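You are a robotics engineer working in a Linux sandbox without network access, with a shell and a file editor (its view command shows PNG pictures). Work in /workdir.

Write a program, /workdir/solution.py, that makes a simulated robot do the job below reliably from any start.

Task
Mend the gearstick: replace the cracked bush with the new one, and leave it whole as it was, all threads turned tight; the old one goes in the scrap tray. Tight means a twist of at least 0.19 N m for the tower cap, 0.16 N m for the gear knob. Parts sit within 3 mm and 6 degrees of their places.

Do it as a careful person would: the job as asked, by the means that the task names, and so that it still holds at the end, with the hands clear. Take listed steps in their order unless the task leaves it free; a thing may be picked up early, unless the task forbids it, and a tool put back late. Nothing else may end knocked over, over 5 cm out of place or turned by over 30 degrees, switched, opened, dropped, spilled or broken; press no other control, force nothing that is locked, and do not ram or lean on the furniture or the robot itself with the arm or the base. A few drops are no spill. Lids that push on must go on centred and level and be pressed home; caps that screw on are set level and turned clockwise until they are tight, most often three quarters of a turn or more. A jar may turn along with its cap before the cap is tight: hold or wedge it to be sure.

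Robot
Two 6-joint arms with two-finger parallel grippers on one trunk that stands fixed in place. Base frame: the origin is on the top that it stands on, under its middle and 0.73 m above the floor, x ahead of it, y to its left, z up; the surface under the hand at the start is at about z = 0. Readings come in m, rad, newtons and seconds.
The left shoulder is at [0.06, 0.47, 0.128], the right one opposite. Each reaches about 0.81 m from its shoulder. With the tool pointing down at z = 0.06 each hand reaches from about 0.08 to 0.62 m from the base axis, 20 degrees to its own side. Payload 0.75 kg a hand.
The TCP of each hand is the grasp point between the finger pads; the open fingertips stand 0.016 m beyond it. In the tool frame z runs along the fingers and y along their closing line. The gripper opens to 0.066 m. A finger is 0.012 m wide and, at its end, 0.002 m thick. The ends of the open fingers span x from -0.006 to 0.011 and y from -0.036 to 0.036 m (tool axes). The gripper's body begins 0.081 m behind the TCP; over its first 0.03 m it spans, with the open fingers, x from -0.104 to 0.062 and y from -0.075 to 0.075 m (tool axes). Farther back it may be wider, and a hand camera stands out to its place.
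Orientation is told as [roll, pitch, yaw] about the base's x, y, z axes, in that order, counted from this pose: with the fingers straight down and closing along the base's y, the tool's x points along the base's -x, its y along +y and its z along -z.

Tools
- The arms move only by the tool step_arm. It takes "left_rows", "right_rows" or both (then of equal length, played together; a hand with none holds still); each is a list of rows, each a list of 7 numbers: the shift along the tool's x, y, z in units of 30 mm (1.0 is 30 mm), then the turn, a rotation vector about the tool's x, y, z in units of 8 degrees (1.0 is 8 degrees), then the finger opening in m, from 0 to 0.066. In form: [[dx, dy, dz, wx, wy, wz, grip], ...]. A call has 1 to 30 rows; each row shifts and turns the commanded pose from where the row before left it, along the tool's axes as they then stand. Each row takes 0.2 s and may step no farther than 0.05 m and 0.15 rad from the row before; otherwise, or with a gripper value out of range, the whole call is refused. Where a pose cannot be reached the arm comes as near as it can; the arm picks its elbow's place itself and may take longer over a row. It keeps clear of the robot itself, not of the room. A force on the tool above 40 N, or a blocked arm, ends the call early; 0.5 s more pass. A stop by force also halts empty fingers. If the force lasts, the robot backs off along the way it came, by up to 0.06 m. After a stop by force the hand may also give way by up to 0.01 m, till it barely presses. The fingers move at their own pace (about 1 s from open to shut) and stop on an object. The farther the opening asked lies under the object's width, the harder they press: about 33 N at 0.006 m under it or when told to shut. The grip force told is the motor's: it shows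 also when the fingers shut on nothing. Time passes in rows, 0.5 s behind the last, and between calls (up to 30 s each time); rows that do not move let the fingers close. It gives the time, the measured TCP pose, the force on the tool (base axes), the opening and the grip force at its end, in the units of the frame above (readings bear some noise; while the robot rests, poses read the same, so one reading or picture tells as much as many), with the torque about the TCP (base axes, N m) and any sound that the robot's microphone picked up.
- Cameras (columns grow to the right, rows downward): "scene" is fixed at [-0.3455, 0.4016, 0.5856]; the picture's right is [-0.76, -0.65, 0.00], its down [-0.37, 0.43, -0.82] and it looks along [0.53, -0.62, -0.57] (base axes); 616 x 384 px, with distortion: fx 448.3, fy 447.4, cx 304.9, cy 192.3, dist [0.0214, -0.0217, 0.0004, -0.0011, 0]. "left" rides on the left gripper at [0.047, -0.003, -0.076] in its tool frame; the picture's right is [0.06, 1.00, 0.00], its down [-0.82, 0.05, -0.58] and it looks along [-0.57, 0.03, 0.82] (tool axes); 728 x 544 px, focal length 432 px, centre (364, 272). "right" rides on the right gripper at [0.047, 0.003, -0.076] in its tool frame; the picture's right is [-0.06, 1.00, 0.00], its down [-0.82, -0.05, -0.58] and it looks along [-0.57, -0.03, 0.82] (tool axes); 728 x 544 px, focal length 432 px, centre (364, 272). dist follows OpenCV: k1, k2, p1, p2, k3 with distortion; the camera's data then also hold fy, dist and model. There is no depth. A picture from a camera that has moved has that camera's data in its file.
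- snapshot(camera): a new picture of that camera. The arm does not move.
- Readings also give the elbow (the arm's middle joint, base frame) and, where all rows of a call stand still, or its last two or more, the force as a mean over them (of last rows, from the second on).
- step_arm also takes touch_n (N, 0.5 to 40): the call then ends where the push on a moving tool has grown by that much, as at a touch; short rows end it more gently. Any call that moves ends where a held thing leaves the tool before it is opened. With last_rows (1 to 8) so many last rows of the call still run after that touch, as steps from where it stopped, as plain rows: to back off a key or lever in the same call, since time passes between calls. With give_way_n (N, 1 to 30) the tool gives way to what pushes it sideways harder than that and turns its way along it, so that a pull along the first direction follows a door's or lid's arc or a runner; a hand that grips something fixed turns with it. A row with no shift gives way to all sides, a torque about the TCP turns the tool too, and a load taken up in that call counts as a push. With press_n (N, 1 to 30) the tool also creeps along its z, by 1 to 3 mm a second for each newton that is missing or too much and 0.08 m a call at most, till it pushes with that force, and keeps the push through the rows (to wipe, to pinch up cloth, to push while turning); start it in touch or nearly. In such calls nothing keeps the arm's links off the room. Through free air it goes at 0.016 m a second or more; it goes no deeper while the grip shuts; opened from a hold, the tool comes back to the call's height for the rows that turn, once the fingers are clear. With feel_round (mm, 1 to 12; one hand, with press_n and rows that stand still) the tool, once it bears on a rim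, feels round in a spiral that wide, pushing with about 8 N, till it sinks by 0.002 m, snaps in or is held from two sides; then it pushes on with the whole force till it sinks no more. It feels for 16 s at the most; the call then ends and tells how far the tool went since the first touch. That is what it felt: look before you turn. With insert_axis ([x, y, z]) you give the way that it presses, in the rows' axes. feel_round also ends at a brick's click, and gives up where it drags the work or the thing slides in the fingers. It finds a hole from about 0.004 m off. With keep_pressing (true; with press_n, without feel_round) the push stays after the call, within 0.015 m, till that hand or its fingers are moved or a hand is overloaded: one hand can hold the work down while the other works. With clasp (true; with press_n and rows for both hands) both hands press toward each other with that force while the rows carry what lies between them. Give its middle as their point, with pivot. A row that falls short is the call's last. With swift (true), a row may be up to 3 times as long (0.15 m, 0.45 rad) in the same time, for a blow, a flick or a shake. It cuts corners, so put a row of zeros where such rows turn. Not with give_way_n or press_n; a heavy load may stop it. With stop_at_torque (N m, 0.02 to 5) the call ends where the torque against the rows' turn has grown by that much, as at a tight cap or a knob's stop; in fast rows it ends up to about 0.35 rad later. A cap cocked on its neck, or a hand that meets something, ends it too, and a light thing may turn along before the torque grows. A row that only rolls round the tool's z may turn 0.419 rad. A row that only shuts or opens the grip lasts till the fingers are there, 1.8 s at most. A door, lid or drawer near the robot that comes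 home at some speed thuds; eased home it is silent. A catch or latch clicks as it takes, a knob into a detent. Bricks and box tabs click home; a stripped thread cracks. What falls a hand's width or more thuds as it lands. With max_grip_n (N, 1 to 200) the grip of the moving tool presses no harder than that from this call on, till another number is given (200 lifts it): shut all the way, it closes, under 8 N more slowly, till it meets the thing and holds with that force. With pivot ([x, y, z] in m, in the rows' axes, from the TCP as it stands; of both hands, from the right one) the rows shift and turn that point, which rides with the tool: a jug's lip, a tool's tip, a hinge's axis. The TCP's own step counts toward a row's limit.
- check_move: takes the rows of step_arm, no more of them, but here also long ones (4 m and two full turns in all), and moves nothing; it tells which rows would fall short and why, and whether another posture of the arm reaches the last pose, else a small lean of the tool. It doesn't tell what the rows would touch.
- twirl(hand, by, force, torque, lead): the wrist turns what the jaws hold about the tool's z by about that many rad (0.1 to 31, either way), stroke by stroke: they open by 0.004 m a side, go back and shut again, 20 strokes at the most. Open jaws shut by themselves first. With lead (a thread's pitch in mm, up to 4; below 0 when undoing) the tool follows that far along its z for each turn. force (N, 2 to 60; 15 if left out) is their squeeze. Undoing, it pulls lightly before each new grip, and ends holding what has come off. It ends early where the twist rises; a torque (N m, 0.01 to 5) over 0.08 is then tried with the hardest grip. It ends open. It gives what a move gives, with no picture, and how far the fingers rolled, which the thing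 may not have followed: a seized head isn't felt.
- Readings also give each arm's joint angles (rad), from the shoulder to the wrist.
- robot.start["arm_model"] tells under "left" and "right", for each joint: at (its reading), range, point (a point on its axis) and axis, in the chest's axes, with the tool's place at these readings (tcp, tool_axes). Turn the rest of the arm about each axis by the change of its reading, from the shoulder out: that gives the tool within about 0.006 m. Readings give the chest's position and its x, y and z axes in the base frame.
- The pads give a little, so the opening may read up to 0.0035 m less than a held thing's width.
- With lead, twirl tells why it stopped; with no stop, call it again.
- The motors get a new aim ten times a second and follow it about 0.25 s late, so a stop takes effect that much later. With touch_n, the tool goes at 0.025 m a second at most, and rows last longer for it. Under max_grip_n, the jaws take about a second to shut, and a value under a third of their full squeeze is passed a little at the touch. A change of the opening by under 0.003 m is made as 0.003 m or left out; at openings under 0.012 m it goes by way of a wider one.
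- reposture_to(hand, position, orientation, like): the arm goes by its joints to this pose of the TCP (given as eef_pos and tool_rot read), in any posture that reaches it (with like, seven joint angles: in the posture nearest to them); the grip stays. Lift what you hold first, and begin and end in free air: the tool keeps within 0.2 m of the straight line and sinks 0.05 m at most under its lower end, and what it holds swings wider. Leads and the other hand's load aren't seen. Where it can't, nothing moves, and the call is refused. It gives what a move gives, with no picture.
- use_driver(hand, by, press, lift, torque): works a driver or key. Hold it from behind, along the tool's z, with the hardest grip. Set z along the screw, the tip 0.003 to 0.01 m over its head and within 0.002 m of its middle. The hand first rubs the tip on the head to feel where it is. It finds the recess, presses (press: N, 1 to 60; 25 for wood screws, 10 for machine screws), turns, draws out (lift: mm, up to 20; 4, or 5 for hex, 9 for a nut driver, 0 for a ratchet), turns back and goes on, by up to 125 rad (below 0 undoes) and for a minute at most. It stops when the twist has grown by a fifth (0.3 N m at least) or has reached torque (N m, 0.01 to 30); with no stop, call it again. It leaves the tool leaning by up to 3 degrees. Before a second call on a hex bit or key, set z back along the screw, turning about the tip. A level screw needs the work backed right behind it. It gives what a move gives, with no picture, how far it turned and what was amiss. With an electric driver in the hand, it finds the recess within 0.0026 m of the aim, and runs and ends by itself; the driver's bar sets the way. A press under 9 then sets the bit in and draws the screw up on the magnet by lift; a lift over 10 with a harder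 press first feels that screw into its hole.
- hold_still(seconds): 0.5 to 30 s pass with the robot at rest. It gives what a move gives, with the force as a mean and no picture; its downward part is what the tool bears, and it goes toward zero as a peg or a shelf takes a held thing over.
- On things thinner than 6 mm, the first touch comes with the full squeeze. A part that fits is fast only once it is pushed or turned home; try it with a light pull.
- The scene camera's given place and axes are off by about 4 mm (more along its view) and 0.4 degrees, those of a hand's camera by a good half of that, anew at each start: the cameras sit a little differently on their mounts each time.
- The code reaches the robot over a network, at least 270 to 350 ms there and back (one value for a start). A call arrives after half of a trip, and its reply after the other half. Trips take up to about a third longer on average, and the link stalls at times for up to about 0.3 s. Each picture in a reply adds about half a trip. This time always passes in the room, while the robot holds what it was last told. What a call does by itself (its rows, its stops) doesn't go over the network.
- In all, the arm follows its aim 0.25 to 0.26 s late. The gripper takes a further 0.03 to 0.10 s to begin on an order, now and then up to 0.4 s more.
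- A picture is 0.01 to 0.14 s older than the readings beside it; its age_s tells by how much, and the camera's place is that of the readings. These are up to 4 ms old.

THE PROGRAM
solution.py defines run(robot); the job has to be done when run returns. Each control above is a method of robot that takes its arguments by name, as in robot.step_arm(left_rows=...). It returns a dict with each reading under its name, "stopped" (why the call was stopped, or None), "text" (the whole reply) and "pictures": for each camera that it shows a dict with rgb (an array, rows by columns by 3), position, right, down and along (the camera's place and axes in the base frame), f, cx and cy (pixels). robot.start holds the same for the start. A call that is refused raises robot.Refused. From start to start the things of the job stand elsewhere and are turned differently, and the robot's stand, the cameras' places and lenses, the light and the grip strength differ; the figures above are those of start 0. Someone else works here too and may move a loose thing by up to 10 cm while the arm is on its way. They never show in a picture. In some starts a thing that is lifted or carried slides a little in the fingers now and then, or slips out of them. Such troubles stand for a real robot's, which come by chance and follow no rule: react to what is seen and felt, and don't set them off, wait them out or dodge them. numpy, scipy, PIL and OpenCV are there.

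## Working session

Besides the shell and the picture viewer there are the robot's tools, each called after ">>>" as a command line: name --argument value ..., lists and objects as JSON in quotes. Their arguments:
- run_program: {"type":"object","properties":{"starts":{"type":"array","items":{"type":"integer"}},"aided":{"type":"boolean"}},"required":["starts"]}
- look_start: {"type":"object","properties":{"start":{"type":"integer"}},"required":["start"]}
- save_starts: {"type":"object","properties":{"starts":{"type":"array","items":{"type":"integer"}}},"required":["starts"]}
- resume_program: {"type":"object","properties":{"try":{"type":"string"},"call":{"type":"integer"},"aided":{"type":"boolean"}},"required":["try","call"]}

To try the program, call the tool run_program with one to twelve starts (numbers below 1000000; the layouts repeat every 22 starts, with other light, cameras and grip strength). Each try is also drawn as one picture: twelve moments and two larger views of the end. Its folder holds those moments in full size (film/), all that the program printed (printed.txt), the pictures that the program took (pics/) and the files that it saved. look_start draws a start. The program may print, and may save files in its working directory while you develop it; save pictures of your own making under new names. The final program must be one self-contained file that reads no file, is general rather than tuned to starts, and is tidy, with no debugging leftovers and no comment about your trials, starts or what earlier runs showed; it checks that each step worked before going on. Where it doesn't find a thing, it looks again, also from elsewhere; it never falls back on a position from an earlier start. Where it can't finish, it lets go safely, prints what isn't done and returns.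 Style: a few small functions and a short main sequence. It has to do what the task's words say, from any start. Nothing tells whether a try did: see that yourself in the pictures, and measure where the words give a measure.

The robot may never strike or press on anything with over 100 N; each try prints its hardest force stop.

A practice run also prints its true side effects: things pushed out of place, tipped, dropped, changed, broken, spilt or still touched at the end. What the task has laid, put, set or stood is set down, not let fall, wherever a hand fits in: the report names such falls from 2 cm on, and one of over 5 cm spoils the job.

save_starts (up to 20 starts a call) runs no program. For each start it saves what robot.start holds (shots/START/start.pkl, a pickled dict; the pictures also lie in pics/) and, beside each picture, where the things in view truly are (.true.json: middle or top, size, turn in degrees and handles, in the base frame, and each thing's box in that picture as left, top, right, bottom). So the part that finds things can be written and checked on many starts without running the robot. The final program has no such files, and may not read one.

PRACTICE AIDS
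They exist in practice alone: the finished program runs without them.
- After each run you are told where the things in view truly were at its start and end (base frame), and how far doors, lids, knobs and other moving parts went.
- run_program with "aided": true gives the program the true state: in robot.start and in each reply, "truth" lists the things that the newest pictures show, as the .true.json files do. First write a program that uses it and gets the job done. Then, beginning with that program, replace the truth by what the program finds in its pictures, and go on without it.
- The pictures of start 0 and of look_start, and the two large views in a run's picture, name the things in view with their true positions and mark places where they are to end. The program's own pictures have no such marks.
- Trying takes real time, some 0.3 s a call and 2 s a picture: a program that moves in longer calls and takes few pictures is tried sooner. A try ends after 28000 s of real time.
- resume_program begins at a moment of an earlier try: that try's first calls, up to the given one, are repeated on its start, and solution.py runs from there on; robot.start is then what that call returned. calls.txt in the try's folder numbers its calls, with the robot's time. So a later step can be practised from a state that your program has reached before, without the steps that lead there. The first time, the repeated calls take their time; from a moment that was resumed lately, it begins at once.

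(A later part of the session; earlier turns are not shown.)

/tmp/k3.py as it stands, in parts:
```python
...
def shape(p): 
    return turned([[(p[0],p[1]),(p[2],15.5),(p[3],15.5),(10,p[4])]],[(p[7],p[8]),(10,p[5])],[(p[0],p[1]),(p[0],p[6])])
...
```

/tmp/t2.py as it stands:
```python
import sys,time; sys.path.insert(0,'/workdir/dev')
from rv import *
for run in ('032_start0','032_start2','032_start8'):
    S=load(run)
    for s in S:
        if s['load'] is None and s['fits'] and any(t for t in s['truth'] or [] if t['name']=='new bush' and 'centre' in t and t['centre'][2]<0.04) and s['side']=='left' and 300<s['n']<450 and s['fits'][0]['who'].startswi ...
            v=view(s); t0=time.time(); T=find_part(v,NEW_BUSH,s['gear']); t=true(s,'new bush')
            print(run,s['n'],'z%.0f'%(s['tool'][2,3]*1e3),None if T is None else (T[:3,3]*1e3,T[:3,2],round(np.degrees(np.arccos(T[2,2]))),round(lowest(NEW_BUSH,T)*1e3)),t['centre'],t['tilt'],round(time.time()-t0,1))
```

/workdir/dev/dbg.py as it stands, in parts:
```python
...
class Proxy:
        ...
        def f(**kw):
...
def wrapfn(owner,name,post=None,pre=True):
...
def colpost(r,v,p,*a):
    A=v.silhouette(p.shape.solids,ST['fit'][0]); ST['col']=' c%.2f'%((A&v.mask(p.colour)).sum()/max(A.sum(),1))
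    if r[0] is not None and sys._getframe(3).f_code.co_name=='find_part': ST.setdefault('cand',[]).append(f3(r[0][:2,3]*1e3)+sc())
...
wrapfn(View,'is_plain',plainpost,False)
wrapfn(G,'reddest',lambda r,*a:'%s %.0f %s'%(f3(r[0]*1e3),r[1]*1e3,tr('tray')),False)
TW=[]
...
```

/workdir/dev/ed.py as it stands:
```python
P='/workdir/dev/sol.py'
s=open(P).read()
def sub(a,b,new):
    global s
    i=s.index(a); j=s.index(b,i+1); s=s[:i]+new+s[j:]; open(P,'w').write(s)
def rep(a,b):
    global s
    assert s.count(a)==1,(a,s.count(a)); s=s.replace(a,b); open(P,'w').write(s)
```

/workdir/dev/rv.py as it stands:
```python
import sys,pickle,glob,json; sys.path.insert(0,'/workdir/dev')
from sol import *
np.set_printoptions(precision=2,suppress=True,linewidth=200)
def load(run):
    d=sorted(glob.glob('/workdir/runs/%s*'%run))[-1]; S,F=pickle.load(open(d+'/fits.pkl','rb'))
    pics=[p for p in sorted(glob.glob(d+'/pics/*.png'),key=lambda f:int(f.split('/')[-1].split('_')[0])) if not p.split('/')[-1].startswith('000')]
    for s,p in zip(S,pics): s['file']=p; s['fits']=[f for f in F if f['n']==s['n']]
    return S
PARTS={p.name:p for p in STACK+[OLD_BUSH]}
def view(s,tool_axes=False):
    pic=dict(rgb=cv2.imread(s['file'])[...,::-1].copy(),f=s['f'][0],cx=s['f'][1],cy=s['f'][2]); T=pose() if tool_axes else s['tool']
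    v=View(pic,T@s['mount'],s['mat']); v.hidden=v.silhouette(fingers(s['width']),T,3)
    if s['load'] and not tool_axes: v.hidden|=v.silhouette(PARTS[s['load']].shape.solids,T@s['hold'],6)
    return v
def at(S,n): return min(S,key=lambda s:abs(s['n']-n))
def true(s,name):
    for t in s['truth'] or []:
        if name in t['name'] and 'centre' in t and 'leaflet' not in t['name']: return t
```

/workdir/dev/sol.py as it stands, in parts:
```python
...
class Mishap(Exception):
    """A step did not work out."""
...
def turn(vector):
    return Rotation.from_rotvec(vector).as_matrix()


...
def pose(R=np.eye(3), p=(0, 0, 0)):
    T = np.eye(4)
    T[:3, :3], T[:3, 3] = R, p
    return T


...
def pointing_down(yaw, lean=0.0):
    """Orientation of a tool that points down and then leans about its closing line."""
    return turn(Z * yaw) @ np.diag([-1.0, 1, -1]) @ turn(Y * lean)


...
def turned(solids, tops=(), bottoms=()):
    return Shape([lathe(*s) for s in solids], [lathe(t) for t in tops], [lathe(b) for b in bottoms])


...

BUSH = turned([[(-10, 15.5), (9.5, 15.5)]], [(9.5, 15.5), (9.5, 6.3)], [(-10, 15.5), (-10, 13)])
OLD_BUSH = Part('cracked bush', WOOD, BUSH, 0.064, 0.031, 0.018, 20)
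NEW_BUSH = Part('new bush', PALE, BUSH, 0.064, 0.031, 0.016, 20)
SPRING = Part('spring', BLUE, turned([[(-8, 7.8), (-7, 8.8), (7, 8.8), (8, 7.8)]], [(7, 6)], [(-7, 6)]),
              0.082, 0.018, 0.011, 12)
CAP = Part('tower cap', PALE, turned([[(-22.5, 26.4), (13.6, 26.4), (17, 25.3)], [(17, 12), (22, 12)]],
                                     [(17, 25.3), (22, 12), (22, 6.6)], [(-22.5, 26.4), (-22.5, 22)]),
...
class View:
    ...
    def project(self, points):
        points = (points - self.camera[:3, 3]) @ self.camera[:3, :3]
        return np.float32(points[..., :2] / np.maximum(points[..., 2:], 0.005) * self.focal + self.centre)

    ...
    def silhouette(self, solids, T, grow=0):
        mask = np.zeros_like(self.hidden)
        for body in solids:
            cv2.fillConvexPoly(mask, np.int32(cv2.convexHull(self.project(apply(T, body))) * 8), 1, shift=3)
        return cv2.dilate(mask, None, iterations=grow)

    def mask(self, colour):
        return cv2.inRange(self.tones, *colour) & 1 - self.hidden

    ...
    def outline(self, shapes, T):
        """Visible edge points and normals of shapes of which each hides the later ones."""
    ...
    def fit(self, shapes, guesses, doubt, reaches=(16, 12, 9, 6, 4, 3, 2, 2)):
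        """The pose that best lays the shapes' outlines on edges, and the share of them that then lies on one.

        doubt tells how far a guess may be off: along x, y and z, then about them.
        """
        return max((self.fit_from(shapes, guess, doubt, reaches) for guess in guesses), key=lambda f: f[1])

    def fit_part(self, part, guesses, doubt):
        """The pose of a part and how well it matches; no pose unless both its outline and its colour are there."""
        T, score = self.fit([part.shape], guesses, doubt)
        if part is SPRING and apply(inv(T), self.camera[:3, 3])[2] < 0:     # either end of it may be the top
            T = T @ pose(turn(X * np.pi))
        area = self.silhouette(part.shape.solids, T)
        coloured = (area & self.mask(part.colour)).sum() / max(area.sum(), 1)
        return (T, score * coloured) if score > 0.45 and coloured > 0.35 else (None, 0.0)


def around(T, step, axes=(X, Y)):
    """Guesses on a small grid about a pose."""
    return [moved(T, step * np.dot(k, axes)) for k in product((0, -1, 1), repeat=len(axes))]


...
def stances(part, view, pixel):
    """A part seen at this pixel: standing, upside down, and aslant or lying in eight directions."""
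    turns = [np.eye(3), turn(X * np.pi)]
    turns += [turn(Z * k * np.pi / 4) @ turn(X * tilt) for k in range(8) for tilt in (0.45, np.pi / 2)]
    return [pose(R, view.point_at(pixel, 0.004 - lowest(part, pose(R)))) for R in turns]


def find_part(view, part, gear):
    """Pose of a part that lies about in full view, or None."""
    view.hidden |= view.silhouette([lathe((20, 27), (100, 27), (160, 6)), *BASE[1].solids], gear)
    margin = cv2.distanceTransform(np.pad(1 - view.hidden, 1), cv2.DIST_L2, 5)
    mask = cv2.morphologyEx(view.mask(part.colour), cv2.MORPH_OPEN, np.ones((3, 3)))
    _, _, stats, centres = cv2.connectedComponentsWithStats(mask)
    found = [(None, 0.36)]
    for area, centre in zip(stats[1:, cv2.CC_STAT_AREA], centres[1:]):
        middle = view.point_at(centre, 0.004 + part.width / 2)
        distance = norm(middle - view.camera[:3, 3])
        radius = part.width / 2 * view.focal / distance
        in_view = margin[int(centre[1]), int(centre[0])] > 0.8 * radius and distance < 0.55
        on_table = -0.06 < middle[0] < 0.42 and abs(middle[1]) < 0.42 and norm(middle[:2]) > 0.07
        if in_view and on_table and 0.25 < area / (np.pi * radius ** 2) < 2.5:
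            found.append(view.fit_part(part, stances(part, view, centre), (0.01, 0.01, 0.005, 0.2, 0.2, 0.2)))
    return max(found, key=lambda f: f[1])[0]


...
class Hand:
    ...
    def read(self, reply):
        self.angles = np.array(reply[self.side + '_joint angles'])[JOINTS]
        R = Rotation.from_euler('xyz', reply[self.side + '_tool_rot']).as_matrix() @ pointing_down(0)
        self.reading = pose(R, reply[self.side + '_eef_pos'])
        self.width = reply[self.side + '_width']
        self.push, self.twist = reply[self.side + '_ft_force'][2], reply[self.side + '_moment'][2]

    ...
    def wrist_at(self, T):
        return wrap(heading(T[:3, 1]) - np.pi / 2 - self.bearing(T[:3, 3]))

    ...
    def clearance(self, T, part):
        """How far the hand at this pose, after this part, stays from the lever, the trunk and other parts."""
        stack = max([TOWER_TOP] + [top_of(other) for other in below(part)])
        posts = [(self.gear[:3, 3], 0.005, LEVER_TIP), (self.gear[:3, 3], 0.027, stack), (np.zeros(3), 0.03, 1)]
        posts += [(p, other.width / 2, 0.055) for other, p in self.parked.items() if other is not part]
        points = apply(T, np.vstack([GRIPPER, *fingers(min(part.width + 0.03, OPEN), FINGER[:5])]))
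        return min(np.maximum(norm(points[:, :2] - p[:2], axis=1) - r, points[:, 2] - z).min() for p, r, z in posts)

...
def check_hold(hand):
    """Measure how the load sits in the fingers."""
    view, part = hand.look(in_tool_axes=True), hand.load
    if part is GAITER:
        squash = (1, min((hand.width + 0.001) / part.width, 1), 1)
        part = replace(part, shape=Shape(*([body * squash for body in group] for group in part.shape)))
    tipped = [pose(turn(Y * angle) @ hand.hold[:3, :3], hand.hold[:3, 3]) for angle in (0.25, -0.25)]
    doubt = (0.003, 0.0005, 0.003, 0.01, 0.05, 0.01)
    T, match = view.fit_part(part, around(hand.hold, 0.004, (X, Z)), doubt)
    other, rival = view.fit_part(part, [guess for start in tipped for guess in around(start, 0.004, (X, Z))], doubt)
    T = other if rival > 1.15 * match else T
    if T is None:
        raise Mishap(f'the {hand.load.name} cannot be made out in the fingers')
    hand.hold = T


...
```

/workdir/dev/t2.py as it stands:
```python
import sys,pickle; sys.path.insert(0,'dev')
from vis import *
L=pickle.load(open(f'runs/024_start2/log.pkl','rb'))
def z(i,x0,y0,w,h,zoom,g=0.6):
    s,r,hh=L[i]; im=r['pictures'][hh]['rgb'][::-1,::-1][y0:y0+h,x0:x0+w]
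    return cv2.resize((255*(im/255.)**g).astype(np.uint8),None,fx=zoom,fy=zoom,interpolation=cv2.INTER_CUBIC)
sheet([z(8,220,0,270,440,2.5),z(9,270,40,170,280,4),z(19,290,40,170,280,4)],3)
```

```bash
cd /workdir/dev; cat > /tmp/e2.py <<'E'
from ed import *
sub("BUSH = turned(","OLD_BUSH =","""BUSH = turned([[(-10, 15), (-9.3, 15.5), (9.6, 15.5), (10, 14.7)]], [(9.7, 15.3), (10, 5.55)], [(-10, 15), (-10, 13.3)])
""")
E
PYTHONPATH=. python3 /tmp/e2.py; cat > /tmp/k4.py <<'E'
import sys; sys.path.insert(0,'/workdir/dev')
from rv import *
name=sys.argv[1]; part=PARTS[name]; data=[]
for run in ('032_start0','032_start2','032_start8'):
    S=load(run)
    for s in S:
        if s['load']==name and s['fits'] and np.linalg.norm(s['fits'][0]['camera'][:3,3])<0.1:
            data.append([run[4:]+' %d'%s['n'],view(s,True),pose(pointing_down(0),s['fits'][0]['T'][:3,3]),(0.003,0.001,0.003,0.02,0.1,0.01),s])
        t=true(s,name)
        if s['load'] is None and t and t['centre'][2]<0.04 and s['tool'][2,3]<0.125 and norm(s['tool'][:2,3]-t['centre'][:2])<0.03:
            v=view(s); T=find_part(v,part,s['gear'])
            if T is not None: data.append([run[4:]+' t%d'%s['n'],v,pose(p=T[:3,3]),(0.005,)*3+(0.05,)*3,s])
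ims=[]
for d in data[::max(1,len(data)//5)][:5]:
    v=d[1]; T,sc=v.fit([part.shape],around(d[2],0.002),d[3]); c=v.project(T[:3,3]); k=1.0 if name=='tower cap' else 2.6
    im=cv2.resize(cv2.imread(d[4]['file']),None,fx=k,fy=k,interpolation=cv2.INTER_CUBIC)
    for u in v.project(v.outline([part.shape],T)[0]): cv2.circle(im,(int(u[0]*k+k/2),int(u[1]*k+k/2)),int(k>1),(0,255,255),-1)
    c=(c*k).astype(int); im=cv2.copyMakeBorder(im,150,150,150,150,0)[c[1]:c[1]+300,c[0]:c[0]+300]; cv2.putText(im,d[0]+' %.2f'%sc,(3,14),0,.45,(0,255,255)); ims.append(im)
cv2.imwrite('/workdir/pics/m_%s.png'%name[-3:],np.hstack(ims)); print(len(data))
E
python3 /tmp/k4.py "tower cap"; python3 /tmp/k4.py spring; python3 -c "
import cv2,numpy as np
cv2.imwrite('/workdir/pics/m.png',np.vstack([cv2.imread('/workdir/pics/m_%s.png'%n) for n in('cap','ing')]))"
```

```text
11
18
```

View /workdir/pics/m.png

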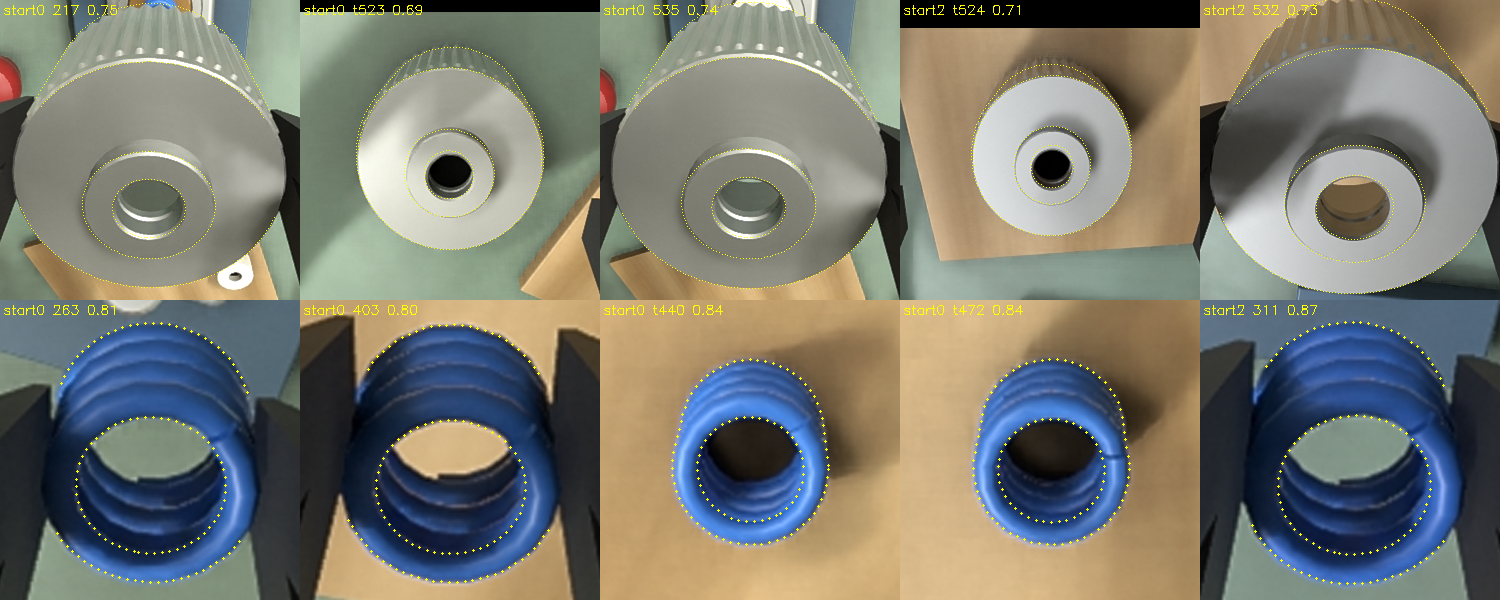

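```bash
cd /workdir/dev; cat > /tmp/e3.py <<'E'
from ed import *
sub("    def fit_part(self","        if part is SPRING and","""    def fit_part(self, part, guesses, doubt, unlikely=()):
        \"\"\"The pose of a part and how well it matches; no pose unless both its outline and its colour are there.

        What comes of an unlikely guess counts only if it is clearly better.
        \"\"\"
        T, score = self.fit([part.shape], guesses, doubt)
        if unlikely:
            other, _ = self.fit([part.shape], unlikely, doubt)
            other, rival = self.fit([part.shape], around(other, 0.002), doubt)
            T, score = (other, rival) if rival > 1.12 * score else (T, score)
""")
rep("""            found.append(view.fit_part(part, stances(part, view, centre), (0.01, 0.01, 0.005, 0.2, 0.2, 0.2)))
""","""            standing, *others = stances(part, view, centre)
            found.append(view.fit_part(part, around(standing, 0.004), (0.01, 0.01, 0.005, 0.2, 0.2, 0.2), others))
""")
sub("    tipped = [pose(turn(Y * angle)","""    if T is None:
        raise Mishap(f'the {hand.load.name} cannot""","""    tipped = [pose(turn(Y * angle) @ hand.hold[:3, :3], hand.hold[:3, 3]) for angle in (0.25, -0.25)]
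    T, _ = view.fit_part(part, around(hand.hold, 0.004, (X, Z)), (0.003, 0.0005, 0.003, 0.01, 0.05, 0.01),
                         [guess for start in tipped for guess in around(start, 0.004, (X, Z))])
""")
E
PYTHONPATH=. python3 /tmp/e3.py; python3 /tmp/t2.py | sed 's/array//g' | cut -c1-120; python3 - <<'E'
s=open('/workdir/dev/dbg.py').read()
s=s.replace("""    A=v.silhouette(p.shape.solids,ST['fit'][0]); ST['col']=' c%.2f'%((A&v.mask(p.colour)).sum()/max(A.sum(),1))""","""    if r[0] is not None:
        A=v.silhouette(p.shape.solids,r[0]); c=(A&v.mask(p.colour)).sum()/max(A.sum(),1); ST['fit']=(r[0],r[1]/c); ST['col']=' c%.2f'%c
        FITS.append(dict(FITS[-1],T=r[0],score=r[1]/c,uv=v.project(v.outline([p.shape],r[0])[0]).astype(np.float16),final=1))""")
s=s.replace("wrapfn(G,'reddest'","wrapfn(Hand,'choose',lambda r,h,p,o:'wrist%.0f lean%.0f room%.0f'%(np.degrees(h.wrist_at(r)),np.degrees(np.arcsin(r[2,0])),1e3*h.clearance(r,p)),False)\nwrapfn(G,'reddest'")
open('/workdir/dev/dbg.py','w').write(s)
s=open('/workdir/dev/V').read()
s=s.replace("if f['n']==S[i]['n']]\n","if f['n']==S[i]['n']]; fs=[f for f in fs if 'final' in f] or fs\n")
open('/workdir/dev/V','w').write(s)
E
./mk
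```

```text
032_start0 341 z351 (([116.48, 206.08,  15.79]), ([0.07, 0.15, 0.99]), 10, 3) [0.116, 0.21, 0.019] 0 0.4
032_start0 346 z102 (([116.83, 207.97,  17.71]), ([ 0.03, -0.  ,  1.  ]), 2, 7) [0.116, 0.21, 0.019] 0 0.4
032_start0 349 z79 (([116.79, 208.18,  19.77]), ([-0.  ,  0.01,  1.  ]), 1, 10) [0.116, 0.21, 0.019] 0 0.5
032_start2 390 z350 (([221.31, 132.24,  13.86]), ([ 0.15, -0.38,  0.91]), 24, -1) [0.217, 0.126, 0.016] 26 0.4
032_start2 396 z102 (([220.74, 132.69,  15.22]), ([ 0.16, -0.39,  0.91]), 25, 0) [0.217, 0.126, 0.016] 26 0.5
032_start2 401 z88 (([221.93, 133.85,  14.12]), ([ 0.16, -0.39,  0.91]), 25, -1) [0.217, 0.126, 0.016] 26 0.5
032_start2 416 z353 (([239.4 , 110.24,  13.19]), ([-0.02,  0.  ,  1.  ]), 1, 3) [0.237, 0.101, 0.01] 0 0.7
032_start2 423 z102 (([240.09, 107.74,  10.01]), ([-0.01,  0.01,  1.  ]), 1, 0) [0.237, 0.101, 0.01] 0 0.5
032_start2 426 z71 (([240.23, 107.87,   9.5 ]), ([-0.01,  0.01,  1.  ]), 1, -1) [0.237, 0.101, 0.01] 0 0.5
032_start8 337 z351 (([165.77,  93.19,  16.12]), ([-0.12, -0.99,  0.02]), 89, 0) [0.164, 0.094, 0.016] 90 0.4
032_start8 343 z105 (([164.78,  94.08,  17.04]), ([-0.13, -0.99,  0.  ]), 90, 2) [0.164, 0.094, 0.016] 90 0.9
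032_start8 352 z346 (([165.38,  92.92,  15.86]), ([-0.13, -0.99,  0.01]), 89, 0) [0.164, 0.094, 0.016] 90 0.4
032_start8 359 z104 (([164.88,  93.99,  17.21]), ([-0.13, -0.99,  0.  ]), 90, 2) [0.164, 0.094, 0.016] 90 0.9
032_start8 368 z350 (([165.41,  93.39,  15.63]), ([-0.12, -0.99,  0.01]), 89, 0) [0.164, 0.094, 0.016] 90 0.4
032_start8 374 z104 (([164.8 ,  94.27,  16.89]), ([-0.13, -0.99,  0.  ]), 90, 1) [0.164, 0.094, 0.016] 90 0.5
032_start8 383 z350 (([165.26,  93.35,  16.54]), ([-0.13, -0.99,  0.01]), 89, 1) [0.164, 0.094, 0.016] 90 0.7
032_start8 389 z105 (([164.93,  93.89,  16.93]), ([-0.13, -0.99, -0.  ]), 90, 1) [0.164, 0.094, 0.016] 90 0.4
032_start8 398 z348 (([165.91,  93.64,  16.47]), ([-0.12, -0.99,  0.01]), 89, 1) [0.164, 0.094, 0.016] 90 0.3
032_start8 404 z105 (([164.9 ,  93.96,  16.85]), ([-0.13, -0.99,  0.  ]), 90, 1) [0.164, 0.094, 0.016] 90 0.4
```

>>> run_program --starts '[8,4]' --aided true

```text
start 8: the program ran to its end; ended at 954 s after 593 calls; force stops 1, the hardest at 40 N; side effects: none; picture: runs/034_start8/film.png
truly, at the start (base frame, m): gearstick middle [0.13, -0.015, 0.031], turned -90.0 degrees; gear lever rod middle [0.13, -0.015, 0.093], turned -90.0 degrees; new bush middle [0.164, 0.094, 0.016], turned -7.0 degrees; lever gaiter middle [0.13, -0.015, 0.113], turned -90.0 degrees; tower cap middle [0.13, -0.015, 0.077], turned -90.0 degrees; gear knob middle [0.13, -0.015, 0.169], turned -90.0 degrees; scrap tray top [0.047, -0.214, 0.004], turned 95.0 degrees; yellow plug middle [0.459, -0.46, 0.007], turned 90.0 degrees; yellow plug middle [0.459, -0.5, 0.007], turned 90.0 degrees; gearstick leaflet middle [0.506, -0.032, 0.133], turned -93.0 degrees; blue plug middle [0.459, -0.52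, 0.007], turned 90.0 degrees; yellow test lead middle [0.303, -0.48, 0.003]; blue plug middle [0.459, -0.56, 0.007], turned 90.0 degrees; blue test lead middle [0.303, -0.54, 0.003]; spare parts board middle [0.133, 0.223, 0.005], turned -101.0 degrees; scrap tray middle [0.047, -0.214, 0.018], turned -85.0 degrees
truly, at the end (base frame, m): gearstick middle [0.132, -0.012, 0.031], turned -88.0 degrees; gear lever rod middle [0.132, -0.012, 0.093], turned -88.0 degrees; new bush middle [0.121, 0.245, 0.019], turned -36.0 degrees; lever spring middle [0.284, 0.177, 0.008], turned -82.0 degrees; lever gaiter middle [0.267, 0.105, 0.019], turned -97.0 degrees; tower cap middle [0.156, 0.172, 0.032], turned -25.0 degrees; gear knob middle [0.24, 0.039, 0.019], turned -110.0 degrees; cracked bush middle [0.043, -0.192, 0.014], turned -77.0 degrees; scrap tray top [0.047, -0.214, 0.004], turned 95.0 degrees; yellow test lead middle [0.303, -0.48, 0.003]; spare parts board middle [0.134, 0.222, 0.005], turned -101.0 degrees; yellow plug middle [0.459, -0.46, 0.007], turned 90.0 degrees; blue test lead middle [0.303, -0.54, 0.003]; yellow plug middle [0.459, -0.5, 0.007], turned 90.0 degrees; blue plug middle [0.459, -0.52, 0.007], turned 90.0 degrees; scrap tray middle [0.047, -0.214, 0.018], turned -85.0 degrees
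Trouble (put on the new bush): the new bush cannot be made out in the fingers
Trouble (put on the new bush): the new bush is no longer where it was seen
Trouble (put on the new bush): the new bush cannot be made out in the fingers
Trouble (put on the new bush): stopped in row 3 (left hand): the arm was blocked; the commanded pose is now the measured one
Trouble (put on the new bush): stopped in row 2 (left hand): the force on the tool passed its limit at 40 N (the readings are from after the stop); the commanded pose is now the measured one
Not done: put on the new bush, put on the spring, put on the tower cap, put on the gaiter, put on the gear knob

start 4: the program ran to its end; ended at 1266 s after 880 calls; force stops 0; side effects: none; picture: runs/034_start4/film.png
truly, at the start (base frame, m): gearstick middle [0.18, 0.035, 0.031], turned -90.0 degrees; gear lever rod middle [0.18, 0.035, 0.093], turned -90.0 degrees; new bush middle [0.107, 0.165, 0.015], turned -35.0 degrees; lever gaiter middle [0.18, 0.035, 0.113], turned -90.0 degrees; tower cap middle [0.18, 0.035, 0.077], turned -90.0 degrees; gear knob middle [0.18, 0.035, 0.169], turned -90.0 degrees; scrap tray top [0.146, -0.264, 0.004], turned 95.0 degrees; scrap tray middle [0.146, -0.264, 0.018], turned -85.0 degrees; spare parts board middle [0.199, 0.273, 0.005], turned -77.0 degrees; gearstick leaflet middle [0.565, -0.017, 0.133], turned -107.0 degrees; yellow test lead middle [0.353, -0.43, 0.003]
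truly, at the end (base frame, m): gearstick middle [0.181, 0.04, 0.031], turned -88.0 degrees; gear lever rod middle [0.181, 0.04, 0.093], turned -90.0 degrees; lever gaiter middle [0.18, 0.04, 0.113], turned -82.0 degrees; tower cap middle [0.181, 0.04, 0.077], turned 137.0 degrees; gear knob middle [0.181, 0.04, 0.169], turned -142.0 degrees; cracked bush middle [0.141, -0.233, 0.014], turned -90.0 degrees; scrap tray top [0.146, -0.264, 0.004], turned 95.0 degrees; spare parts board middle [0.199, 0.273, 0.005], turned -77.0 degrees; yellow test lead middle [0.353, -0.43, 0.003]; scrap tray middle [0.146, -0.264, 0.018], turned -85.0 degrees; blue test lead middle [0.353, -0.49, 0.003]; red test lead middle [0.353, 0.5, 0.003]; yellow plug middle [0.509, -0.41, 0.007], turned 90.0 degrees; yellow plug middle [0.509, -0.45, 0.007], turned 90.0 degrees; green test lead middle [0.353, 0.56, 0.003]; blue plug middle [0.509, -0.47, 0.007], turned 90.0 degrees
Trouble (take off the gaiter): stopped in row 2 (left hand): the held thing left the tool; the commanded pose is now the measured one
The gearstick is mended.
```

```bash
cd /workdir; dev/R 034_start8 330 600 "free_spot|locate|reddest" 180; dev/S 034_start4 "twists|height_on|locate" 200 | grep -v locate
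```

```text
334 find_part cracked bush [34.3 -189.1 12.3] ax[-0.0 -0.2 89.8] TRUE [43,-192,14] t0 ['[34.3 -189.1]sc0.97 c0.72']
334 put_on new bush
340 is_plain 1.04
340 height_on_lever new bush None sc0.59 c0.46 TRUE [164,94,16] t90
343 find_part new bush [163.6 96.5 17.9] ax[-6.3 -83.7 -0.4] TRUE [164,94,16] t90 ['[163.6 96.5]sc1.00 c0.83']
343 pick_up new bush left
345 choose wrist29 lean0 room17
349 find_part new bush [164.4 94.6 17.6] ax[-7.5 -82.5 -0.3] TRUE [164,94,16] t90 ['[164.4 94.6]sc0.98 c0.96']
350 choose wrist157 lean0 room25
355 fit_part [164.4 94.1 18.6] ax[-7.8 -82.0 -1.5] sc0.91 c0.99 TRUE [164,94,16] t90
358 grasp l p[164.5 94.4 23.3] w30.6 Fz3 Mz-0.04 q7 2.77
360 check_hold [0.2 -0.0 6.4] tilt89.1 sc0.87 c0.89 l p[163.7 95.3 62.3] w30.6 Fz-5 Mz0.08 q7 2.77 TRUE [163,95,55] t90
360 set_down left
361 choose wrist59 lean37 room22
375 touch_down 6 to 3 l p[299.4 240.9 23.4] w30.6 Fz9 Mz-0.11 q7 0.59 | 45.9/3 41.5/3(-1,-2) 37.9/2 35.6/3 33.2/3 29.3/2 26.8/3 23.4/1 23.4/9
383 find_part new bush [288.5 234.3 17.9] ax[72.2 17.8 -0.1] TRUE [289,232,16] t90 ['[288.5 234.3]sc0.95 c1.00']
383 pick_up new bush left
385 choose wrist1 lean0 room25
389 find_part new bush [289.2 232.7 18.2] ax[72.8 17.2 -0.3] TRUE [289,232,16] t90 ['[289.2 232.7]sc0.96 c1.00']
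390 choose wrist-117 lean-37 room18
395 fit_part [288.6 234.6 16.9] ax[72.7 17.3 -0.1] sc0.80 c0.42 TRUE [289,232,16] t90
399 grasp l p[290.5 236.4 21.6] w30.4 Fz1 Mz-0.01 q7 -2.52
401 MISHAP the new bush cannot be made out in the fingers
401 let_go left
418 slide True to 220 l p[288.6 238.3 219.6] w30.4 F
418 set_down left
419 choose wrist-79 lean37 room29
430 touch_down 11 to -2 l p[79.5 182.7 24.8] w30.4 Fz15 Mz-0.01 q7 -0.62 | 37.3/4 35.1/4 32.4/5 29.7/4 28.6/7 25.6/8 24.8/15
434 put_on new bush
437 is_plain 0.98
437 height_on_lever new bush None sc0.59 c0.49 TRUE [85,190,19] t180
440 find_part new bush [84.2 189.1 14.0] ax[3.6 -2.8 -85.4] TRUE [85,190,19] t180 ['[84.2 189.1]sc1.00 c0.70']
440 pick_up new bush left
442 choose wrist10 lean0 room21
445 find_part new bush [86.0 191.1 22.0] ax[0.4 0.1 -89.5] TRUE [85,190,19] t180 ['[86.0 191.1]sc0.95 c0.70']
446 choose wrist41 lean-37 room34
450 fit_part [81.8 188.6 21.9] ax[0.1 0.4 -89.6] sc0.92 c0.52 TRUE [85,190,19] t180
455 grasp l p[77.0 193.6 31.0] w30.3 Fz1 Mz0.15 q7 2.12
457 check_hold [0.0 0.0 12.4] tilt142.6 sc0.92 c0.37 l p[76.7 194.6 73.7] w30.3 Fz-7 Mz-0.03 q7 1.85 TRUE [84,191,61] t179
457 set_down left
458 choose wrist58 lean37 room24
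472 touch_down 8 to 7 l p[303.0 241.6 26.5] w30.3 Fz11 Mz0.08 q7 0.59 | 46.9/3 42.7/3 41.0/4 36.2/1 34.5/3 30.4/4 28.0/3 26.8/6 26.5/11
480 find_part new bush [300.3 241.1 19.4] ax[-73.0 -17.0 -0.5] TRUE [302,239,16] t90 ['[300.3 241.1]sc0.98 c0.99']
480 pick_up new bush left
482 choose wrist-1 lean0 room26
485 find_part new bush [302.4 239.5 18.4] ax[74.4 15.6 -0.4] TRUE [302,239,16] t90 ['[302.4 239.5]sc0.96 c1.00']
486 choose wrist59 lean37 room25
490 fit_part [302.0 241.3 16.0] ax[74.5 15.5 0.1] sc0.88 c0.83 TRUE [302,239,16] t90
494 grasp l p[305.6 241.6 20.7] w30.6 Fz0 Mz-0.12 q7 0.58
496 check_hold [-0.7 -0.0 6.8] tilt-52.9 sc0.98 c0.86 l p[304.5 242.8 58.0] w30.6 Fz-6 Mz0.03 q7 0.63 TRUE [301,240,54] t90
496 set_down left
497 choose wrist-29 lean-37 room32
507 touch_down 6 to -1 l p[189.1 239.3 27.1] w30.6 Fz10 Mz0.00 q7 -2.04 | 37.8/4 37.0/4 33.0/1 30.2/4 27.4/4 27.1/10
514 find_part new bush [189.8 241.7 21.8] ax[0.0 -0.1 -89.9] TRUE [191,240,19] t180 ['[189.8 241.7]sc0.98 c0.75']
514 pick_up new bush left
516 choose wrist0 lean0 room27
519 find_part new bush [191.7 240.7 22.0] ax[0.5 0.1 -89.5] TRUE [191,240,19] t180 ['[191.7 240.7]sc0.98 c0.71']
520 choose wrist-31 lean-37 room40
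525 fit_part None sc0.19 TRUE [117,244,19] t180
525 MISHAP the new bush is no longer where it was seen
525 let_go left
530 put_on new bush
533 is_plain 0.98
533 height_on_lever new bush None sc0.56 c0.50 TRUE [117,244,19] t180
536 find_part new bush [117.3 246.4 13.0] ax[-1.6 2.4 87.1] TRUE [117,244,19] t180 ['[117.3 246.4]sc0.94 c0.63']
536 pick_up new bush left
538 choose wrist1 lean0 room34
541 find_part new bush [118.4 245.4 22.1] ax[0.3 -0.0 -89.7] TRUE [117,244,19] t180 ['[118.4 245.4]sc0.96 c0.68']
542 choose wrist-46 lean-37 room31
546 fit_part [114.8 247.9 18.8] ax[-1.2 -0.7 -88.6] sc0.96 c0.36 TRUE [117,244,19] t180
552 grasp l p[116.9 253.9 26.7] w30.4 Fz2 Mz0.01 q7 -2.15
554 MISHAP the new bush cannot be made out in the fingers
554 let_go left
559 !! None ['the left upper arm leant on something,up to 19 N']
560 !! None ['the left upper arm leant on something,up to 20 N']
561 !! None ['the left upper arm leant on something,up to 22 N']
561 slide False to 220 l p[119.6 253.1 110.4] w30.4 Fz-3 Mz-0.05 q7 -1.71 | 75.8/-6 85.8/-6 95.9/-6 103.7/-8 110.4/-13
562 !! None ['the left upper arm leant on something,up to 17 N']
563 !! stopped in row 3 (left hand): the arm was blocked; 
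563 MISHAP stopped in row 3 (left hand): the arm was blocked; 
563 let_go left
565 !! None ['stops so far: 1']
566 !! None ['stops so far: 1']
567 !! None ['stops so far: 1']
567 put_on new bush
568 !! None ['stops so far: 1']
569 is_plain 0.99
569 height_on_lever new bush None sc0.62 c0.49 TRUE [122,245,19] t180
570 !! None ['stops so far: 1']
571 !! None ['stops so far: 1']
572 find_part new bush [121.0 248.2 12.9] ax[-0.2 0.8 89.2] TRUE [122,245,19] t180 ['[121.0 248.2]sc0.91 c0.64']
572 pick_up new bush left
573 !! None ['stops so far: 1']
574 choose wrist-0 lean0 room36
575 !! None ['stops so far: 1']
576 !! None ['stops so far: 1']
577 find_part new bush [127.4 238.6 4.7] ax[-9.5 7.1 78.1] TRUE [122,245,19] t180 ['[127.4 238.6]sc0.65 c0.74']
578 choose wrist22 lean0 room23
579 !! None ['stops so far: 1']
580 !! None ['stops so far: 1']
581 !! None ['stops so far: 1']
582 !! None ['stops so far: 1']
583 fit_part [124.5 244.9 5.7] ax[-9.3 8.7 77.2] sc0.65 c0.64 TRUE [122,245,19] t180
584 !! None ['stops so far: 1']
585 !! None ['stops so far: 1']
586 !! None ['stops so far: 1']
587 !! stopped in row 2 (left hand): the force on the tool passed its limit at 40 N (the readings are from after the stop); 
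587 MISHAP stopped in row 2 (left hand): the force on the tool passed its limit at 40 N (the readings are from after the stop); 
587 let_go left
589 !! None ['stops so far: 2,the hardest at 40 N']
590 !! None ['stops so far: 2,the hardest at 40 N']
591 !! None ['stops so far: 2,the hardest at 40 N']
592 !! None ['stops so far: 2,the hardest at 40 N']
593 !! None ['stops so far: 2,the hardest at 40 N']
593 end cpu 27
== 034_start4 880 1265.7 s step_arm | The gearstick is mended.
 31 47 height_on_lever gear knob 0.3 sc0.83 c0.94 TRUE [180, 35, 169] t0
 113 196 height_on_lever gaiter 0.0 sc0.83 c0.85 TRUE [181, 36, 113] t0
 123 212 !! stopped in row 2 (left hand): the held thing left the tool; the commanded pose is now the measured one []
 123 212 MISHAP stopped in row 2 (left hand): the held thing left the tool; the commanded pose is now the measured one
 152 253 height_on_lever gaiter None sc0.18 TRUE [208, 227, 28] t0
 156 260 height_on_lever tower cap 0.3 sc0.63 c0.75 TRUE [181, 36, 77] t0
 225 378 height_on_lever spring -0.2 sc0.97 c0.38 TRUE [181, 38, 82] t0
 273 446 height_on_lever cracked bush -2.0 sc0.71 c0.66 TRUE [181, 38, 64] t0
 322 516 height_on_lever new bush None sc0.53 c0.47 TRUE [107, 165, 15] t20
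 374 594 height_on_lever new bush -1.9 sc0.65 c0.73 TRUE [181, 38, 64] t0
 375 594 height_on_lever spring None sc0.35 TRUE [265, 145, 8] t0
 420 657 height_on_lever spring -0.3 sc0.61 c0.39 TRUE [182, 39, 82] t0
 421 657 height_on_lever tower cap None sc0.25 TRUE [42, 137, 23] t0
 506 776 twists 0.12 0.12 0.13 0.16 0.13 0.12 0.18 0.16 0.19 0.17 0.17 0.17 0.18 0.20 0.20 0.17 0.20 0.22 0.16 0.21 0.17 0.15 0.18 0.14 0.16 0.10 0.12 0.09 l p[187.1 46.9 91.0] w51.6 Fz-0 Mz0.09 q7 -2
 540 817 twists 0.19 0.18 0.14 0.15 0.17 0.16 0.12 0.13 0.15 0.09 0.14 0.10 0.12 0.17 0.15 0.17 0.17 0.18 0.21 0.14 0.14 0.15 0.14 0.15 0.14 0.10 0.11 0.12 l p[186.2 48.3 86.6] w51.8 Fz6 Mz0.12 q7 -2.
 554 836 twists 0.14 0.14 0.12 0.13 0.15 0.14 0.22 0.41 0.51 l p[185.7 47.4 87.4] w51.6 Fz0 Mz0.51 q7 1.16
 559 843 height_on_lever tower cap 0.3 sc0.59 c0.79 TRUE [181, 40, 77] t0
 560 843 height_on_lever gaiter None sc0.18 TRUE [208, 227, 28] t0
 611 916 height_on_lever gaiter -0.3 sc0.82 c0.85 TRUE [180, 41, 113] t0
 612 916 height_on_lever gear knob None sc0.12 TRUE [292, 90, 19] t0
 690 1026 twists 0.10 0.19 0.16 0.18 0.12 0.12 0.18 0.15 0.14 0.19 0.16 0.10 0.18 0.17 0.17 0.16 0.12 0.13 0.15 0.17 0.12 0.10 0.15 0.14 0.16 0.11 0.14 0.14 l p[185.4 49.1 187.8] w36.0 Fz0 Mz0.14 q7 -
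 723 1066 twists 0.13 0.14 0.12 0.14 0.12 0.15 0.14 0.17 0.19 0.17 0.17 0.10 0.15 0.15 0.13 0.12 0.11 0.13 0.16 0.14 0.10 0.13 0.13 0.15 0.14 0.14 0.14 0.10 l p[185.8 50.3 186.2] w36.2 Fz0 Mz0.10 q7 -
 761 1113 twists 0.09 0.15 0.10 0.15 0.10 0.14 0.14 0.17 0.20 0.15 0.15 0.16 0.16 0.11 0.15 0.12 0.15 0.11 0.12 0.13 0.15 0.15 0.13 0.15 0.16 0.12 0.13 0.13 l p[185.7 48.7 185.3] w36.5 Fz2 Mz0.13 q7 -
 795 1154 twists 0.13 0.17 0.11 0.17 0.14 0.16 0.12 0.17 0.17 0.17 0.15 0.15 0.16 0.17 0.17 0.15 0.15 0.14 0.16 0.13 0.12 0.09 0.13 0.13 0.16 0.13 0.16 0.09 l p[185.9 50.0 182.9] w36.0 Fz3 Mz0.09 q7 -
 830 1196 twists 0.15 0.19 0.19 0.15 0.17 0.15 0.12 0.15 0.10 0.15 0.12 0.15 0.19 0.11 0.14 0.14 0.13 0.11 0.13 0.14 0.16 0.12 0.15 0.12 0.16 0.13 0.15 0.11 l p[185.0 49.0 182.1] w36.2 Fz2 Mz0.11 q7 -
 863 1237 twists 0.14 0.13 0.17 0.15 0.11 0.11 0.11 0.17 0.16 0.16 0.14 0.14 0.16 0.14 0.17 0.15 0.10 0.12 0.15 0.15 0.11 0.14 0.16 0.13 0.15 0.14 0.12 0.13 l p[187.0 50.2 182.3] w36.5 Fz0 Mz0.13 q7 -
 873 1252 twists 0.12 0.15 0.30 0.42 0.97 l p[187.5 49.4 180.2] w36.2 Fz3 Mz0.97 q7 1.97
 878 1260 height_on_lever gear knob 0.3 sc0.89 c0.94 TRUE [181, 40, 169] t0
```

```bash
cd /workdir; dev/V 034_start8 349 355 360 389 395 401 485 490 496 546 554 577 -z 200 -c 4 -s 0.75; dev/R 034_start4 112 152 "free_spot|locate" 150
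```

```text
113 height_on_lever gaiter 0.0 sc0.83 c0.85 TRUE [181,36,113] t0
122 grasp l p[186.6 44.9 107.8] w51.4 Fz-0 Mz0.06 q7 0.10
123 !! stopped in row 2 (left hand): the held thing left the tool; 
123 MISHAP stopped in row 2 (left hand): the held thing left the tool; 
123 let_go left
134 slide True to 220 l p[187.8 44.5 221.6] w31.4 Fz
134 set_down left
135 choose wrist-3 lean-0 room38
142 touch_down 8 to -3 l p[212.5 235.0 39.9] w31.4 Fz25 Mz-0.31 q7 0.05 | 40.0/9 40.0/17 39.9/25
146 take_off gaiter
149 lift_off gaiter left
152 height_on_lever gaiter None sc0.18 TRUE [208,227,28] t0
152 take_off tower cap
```

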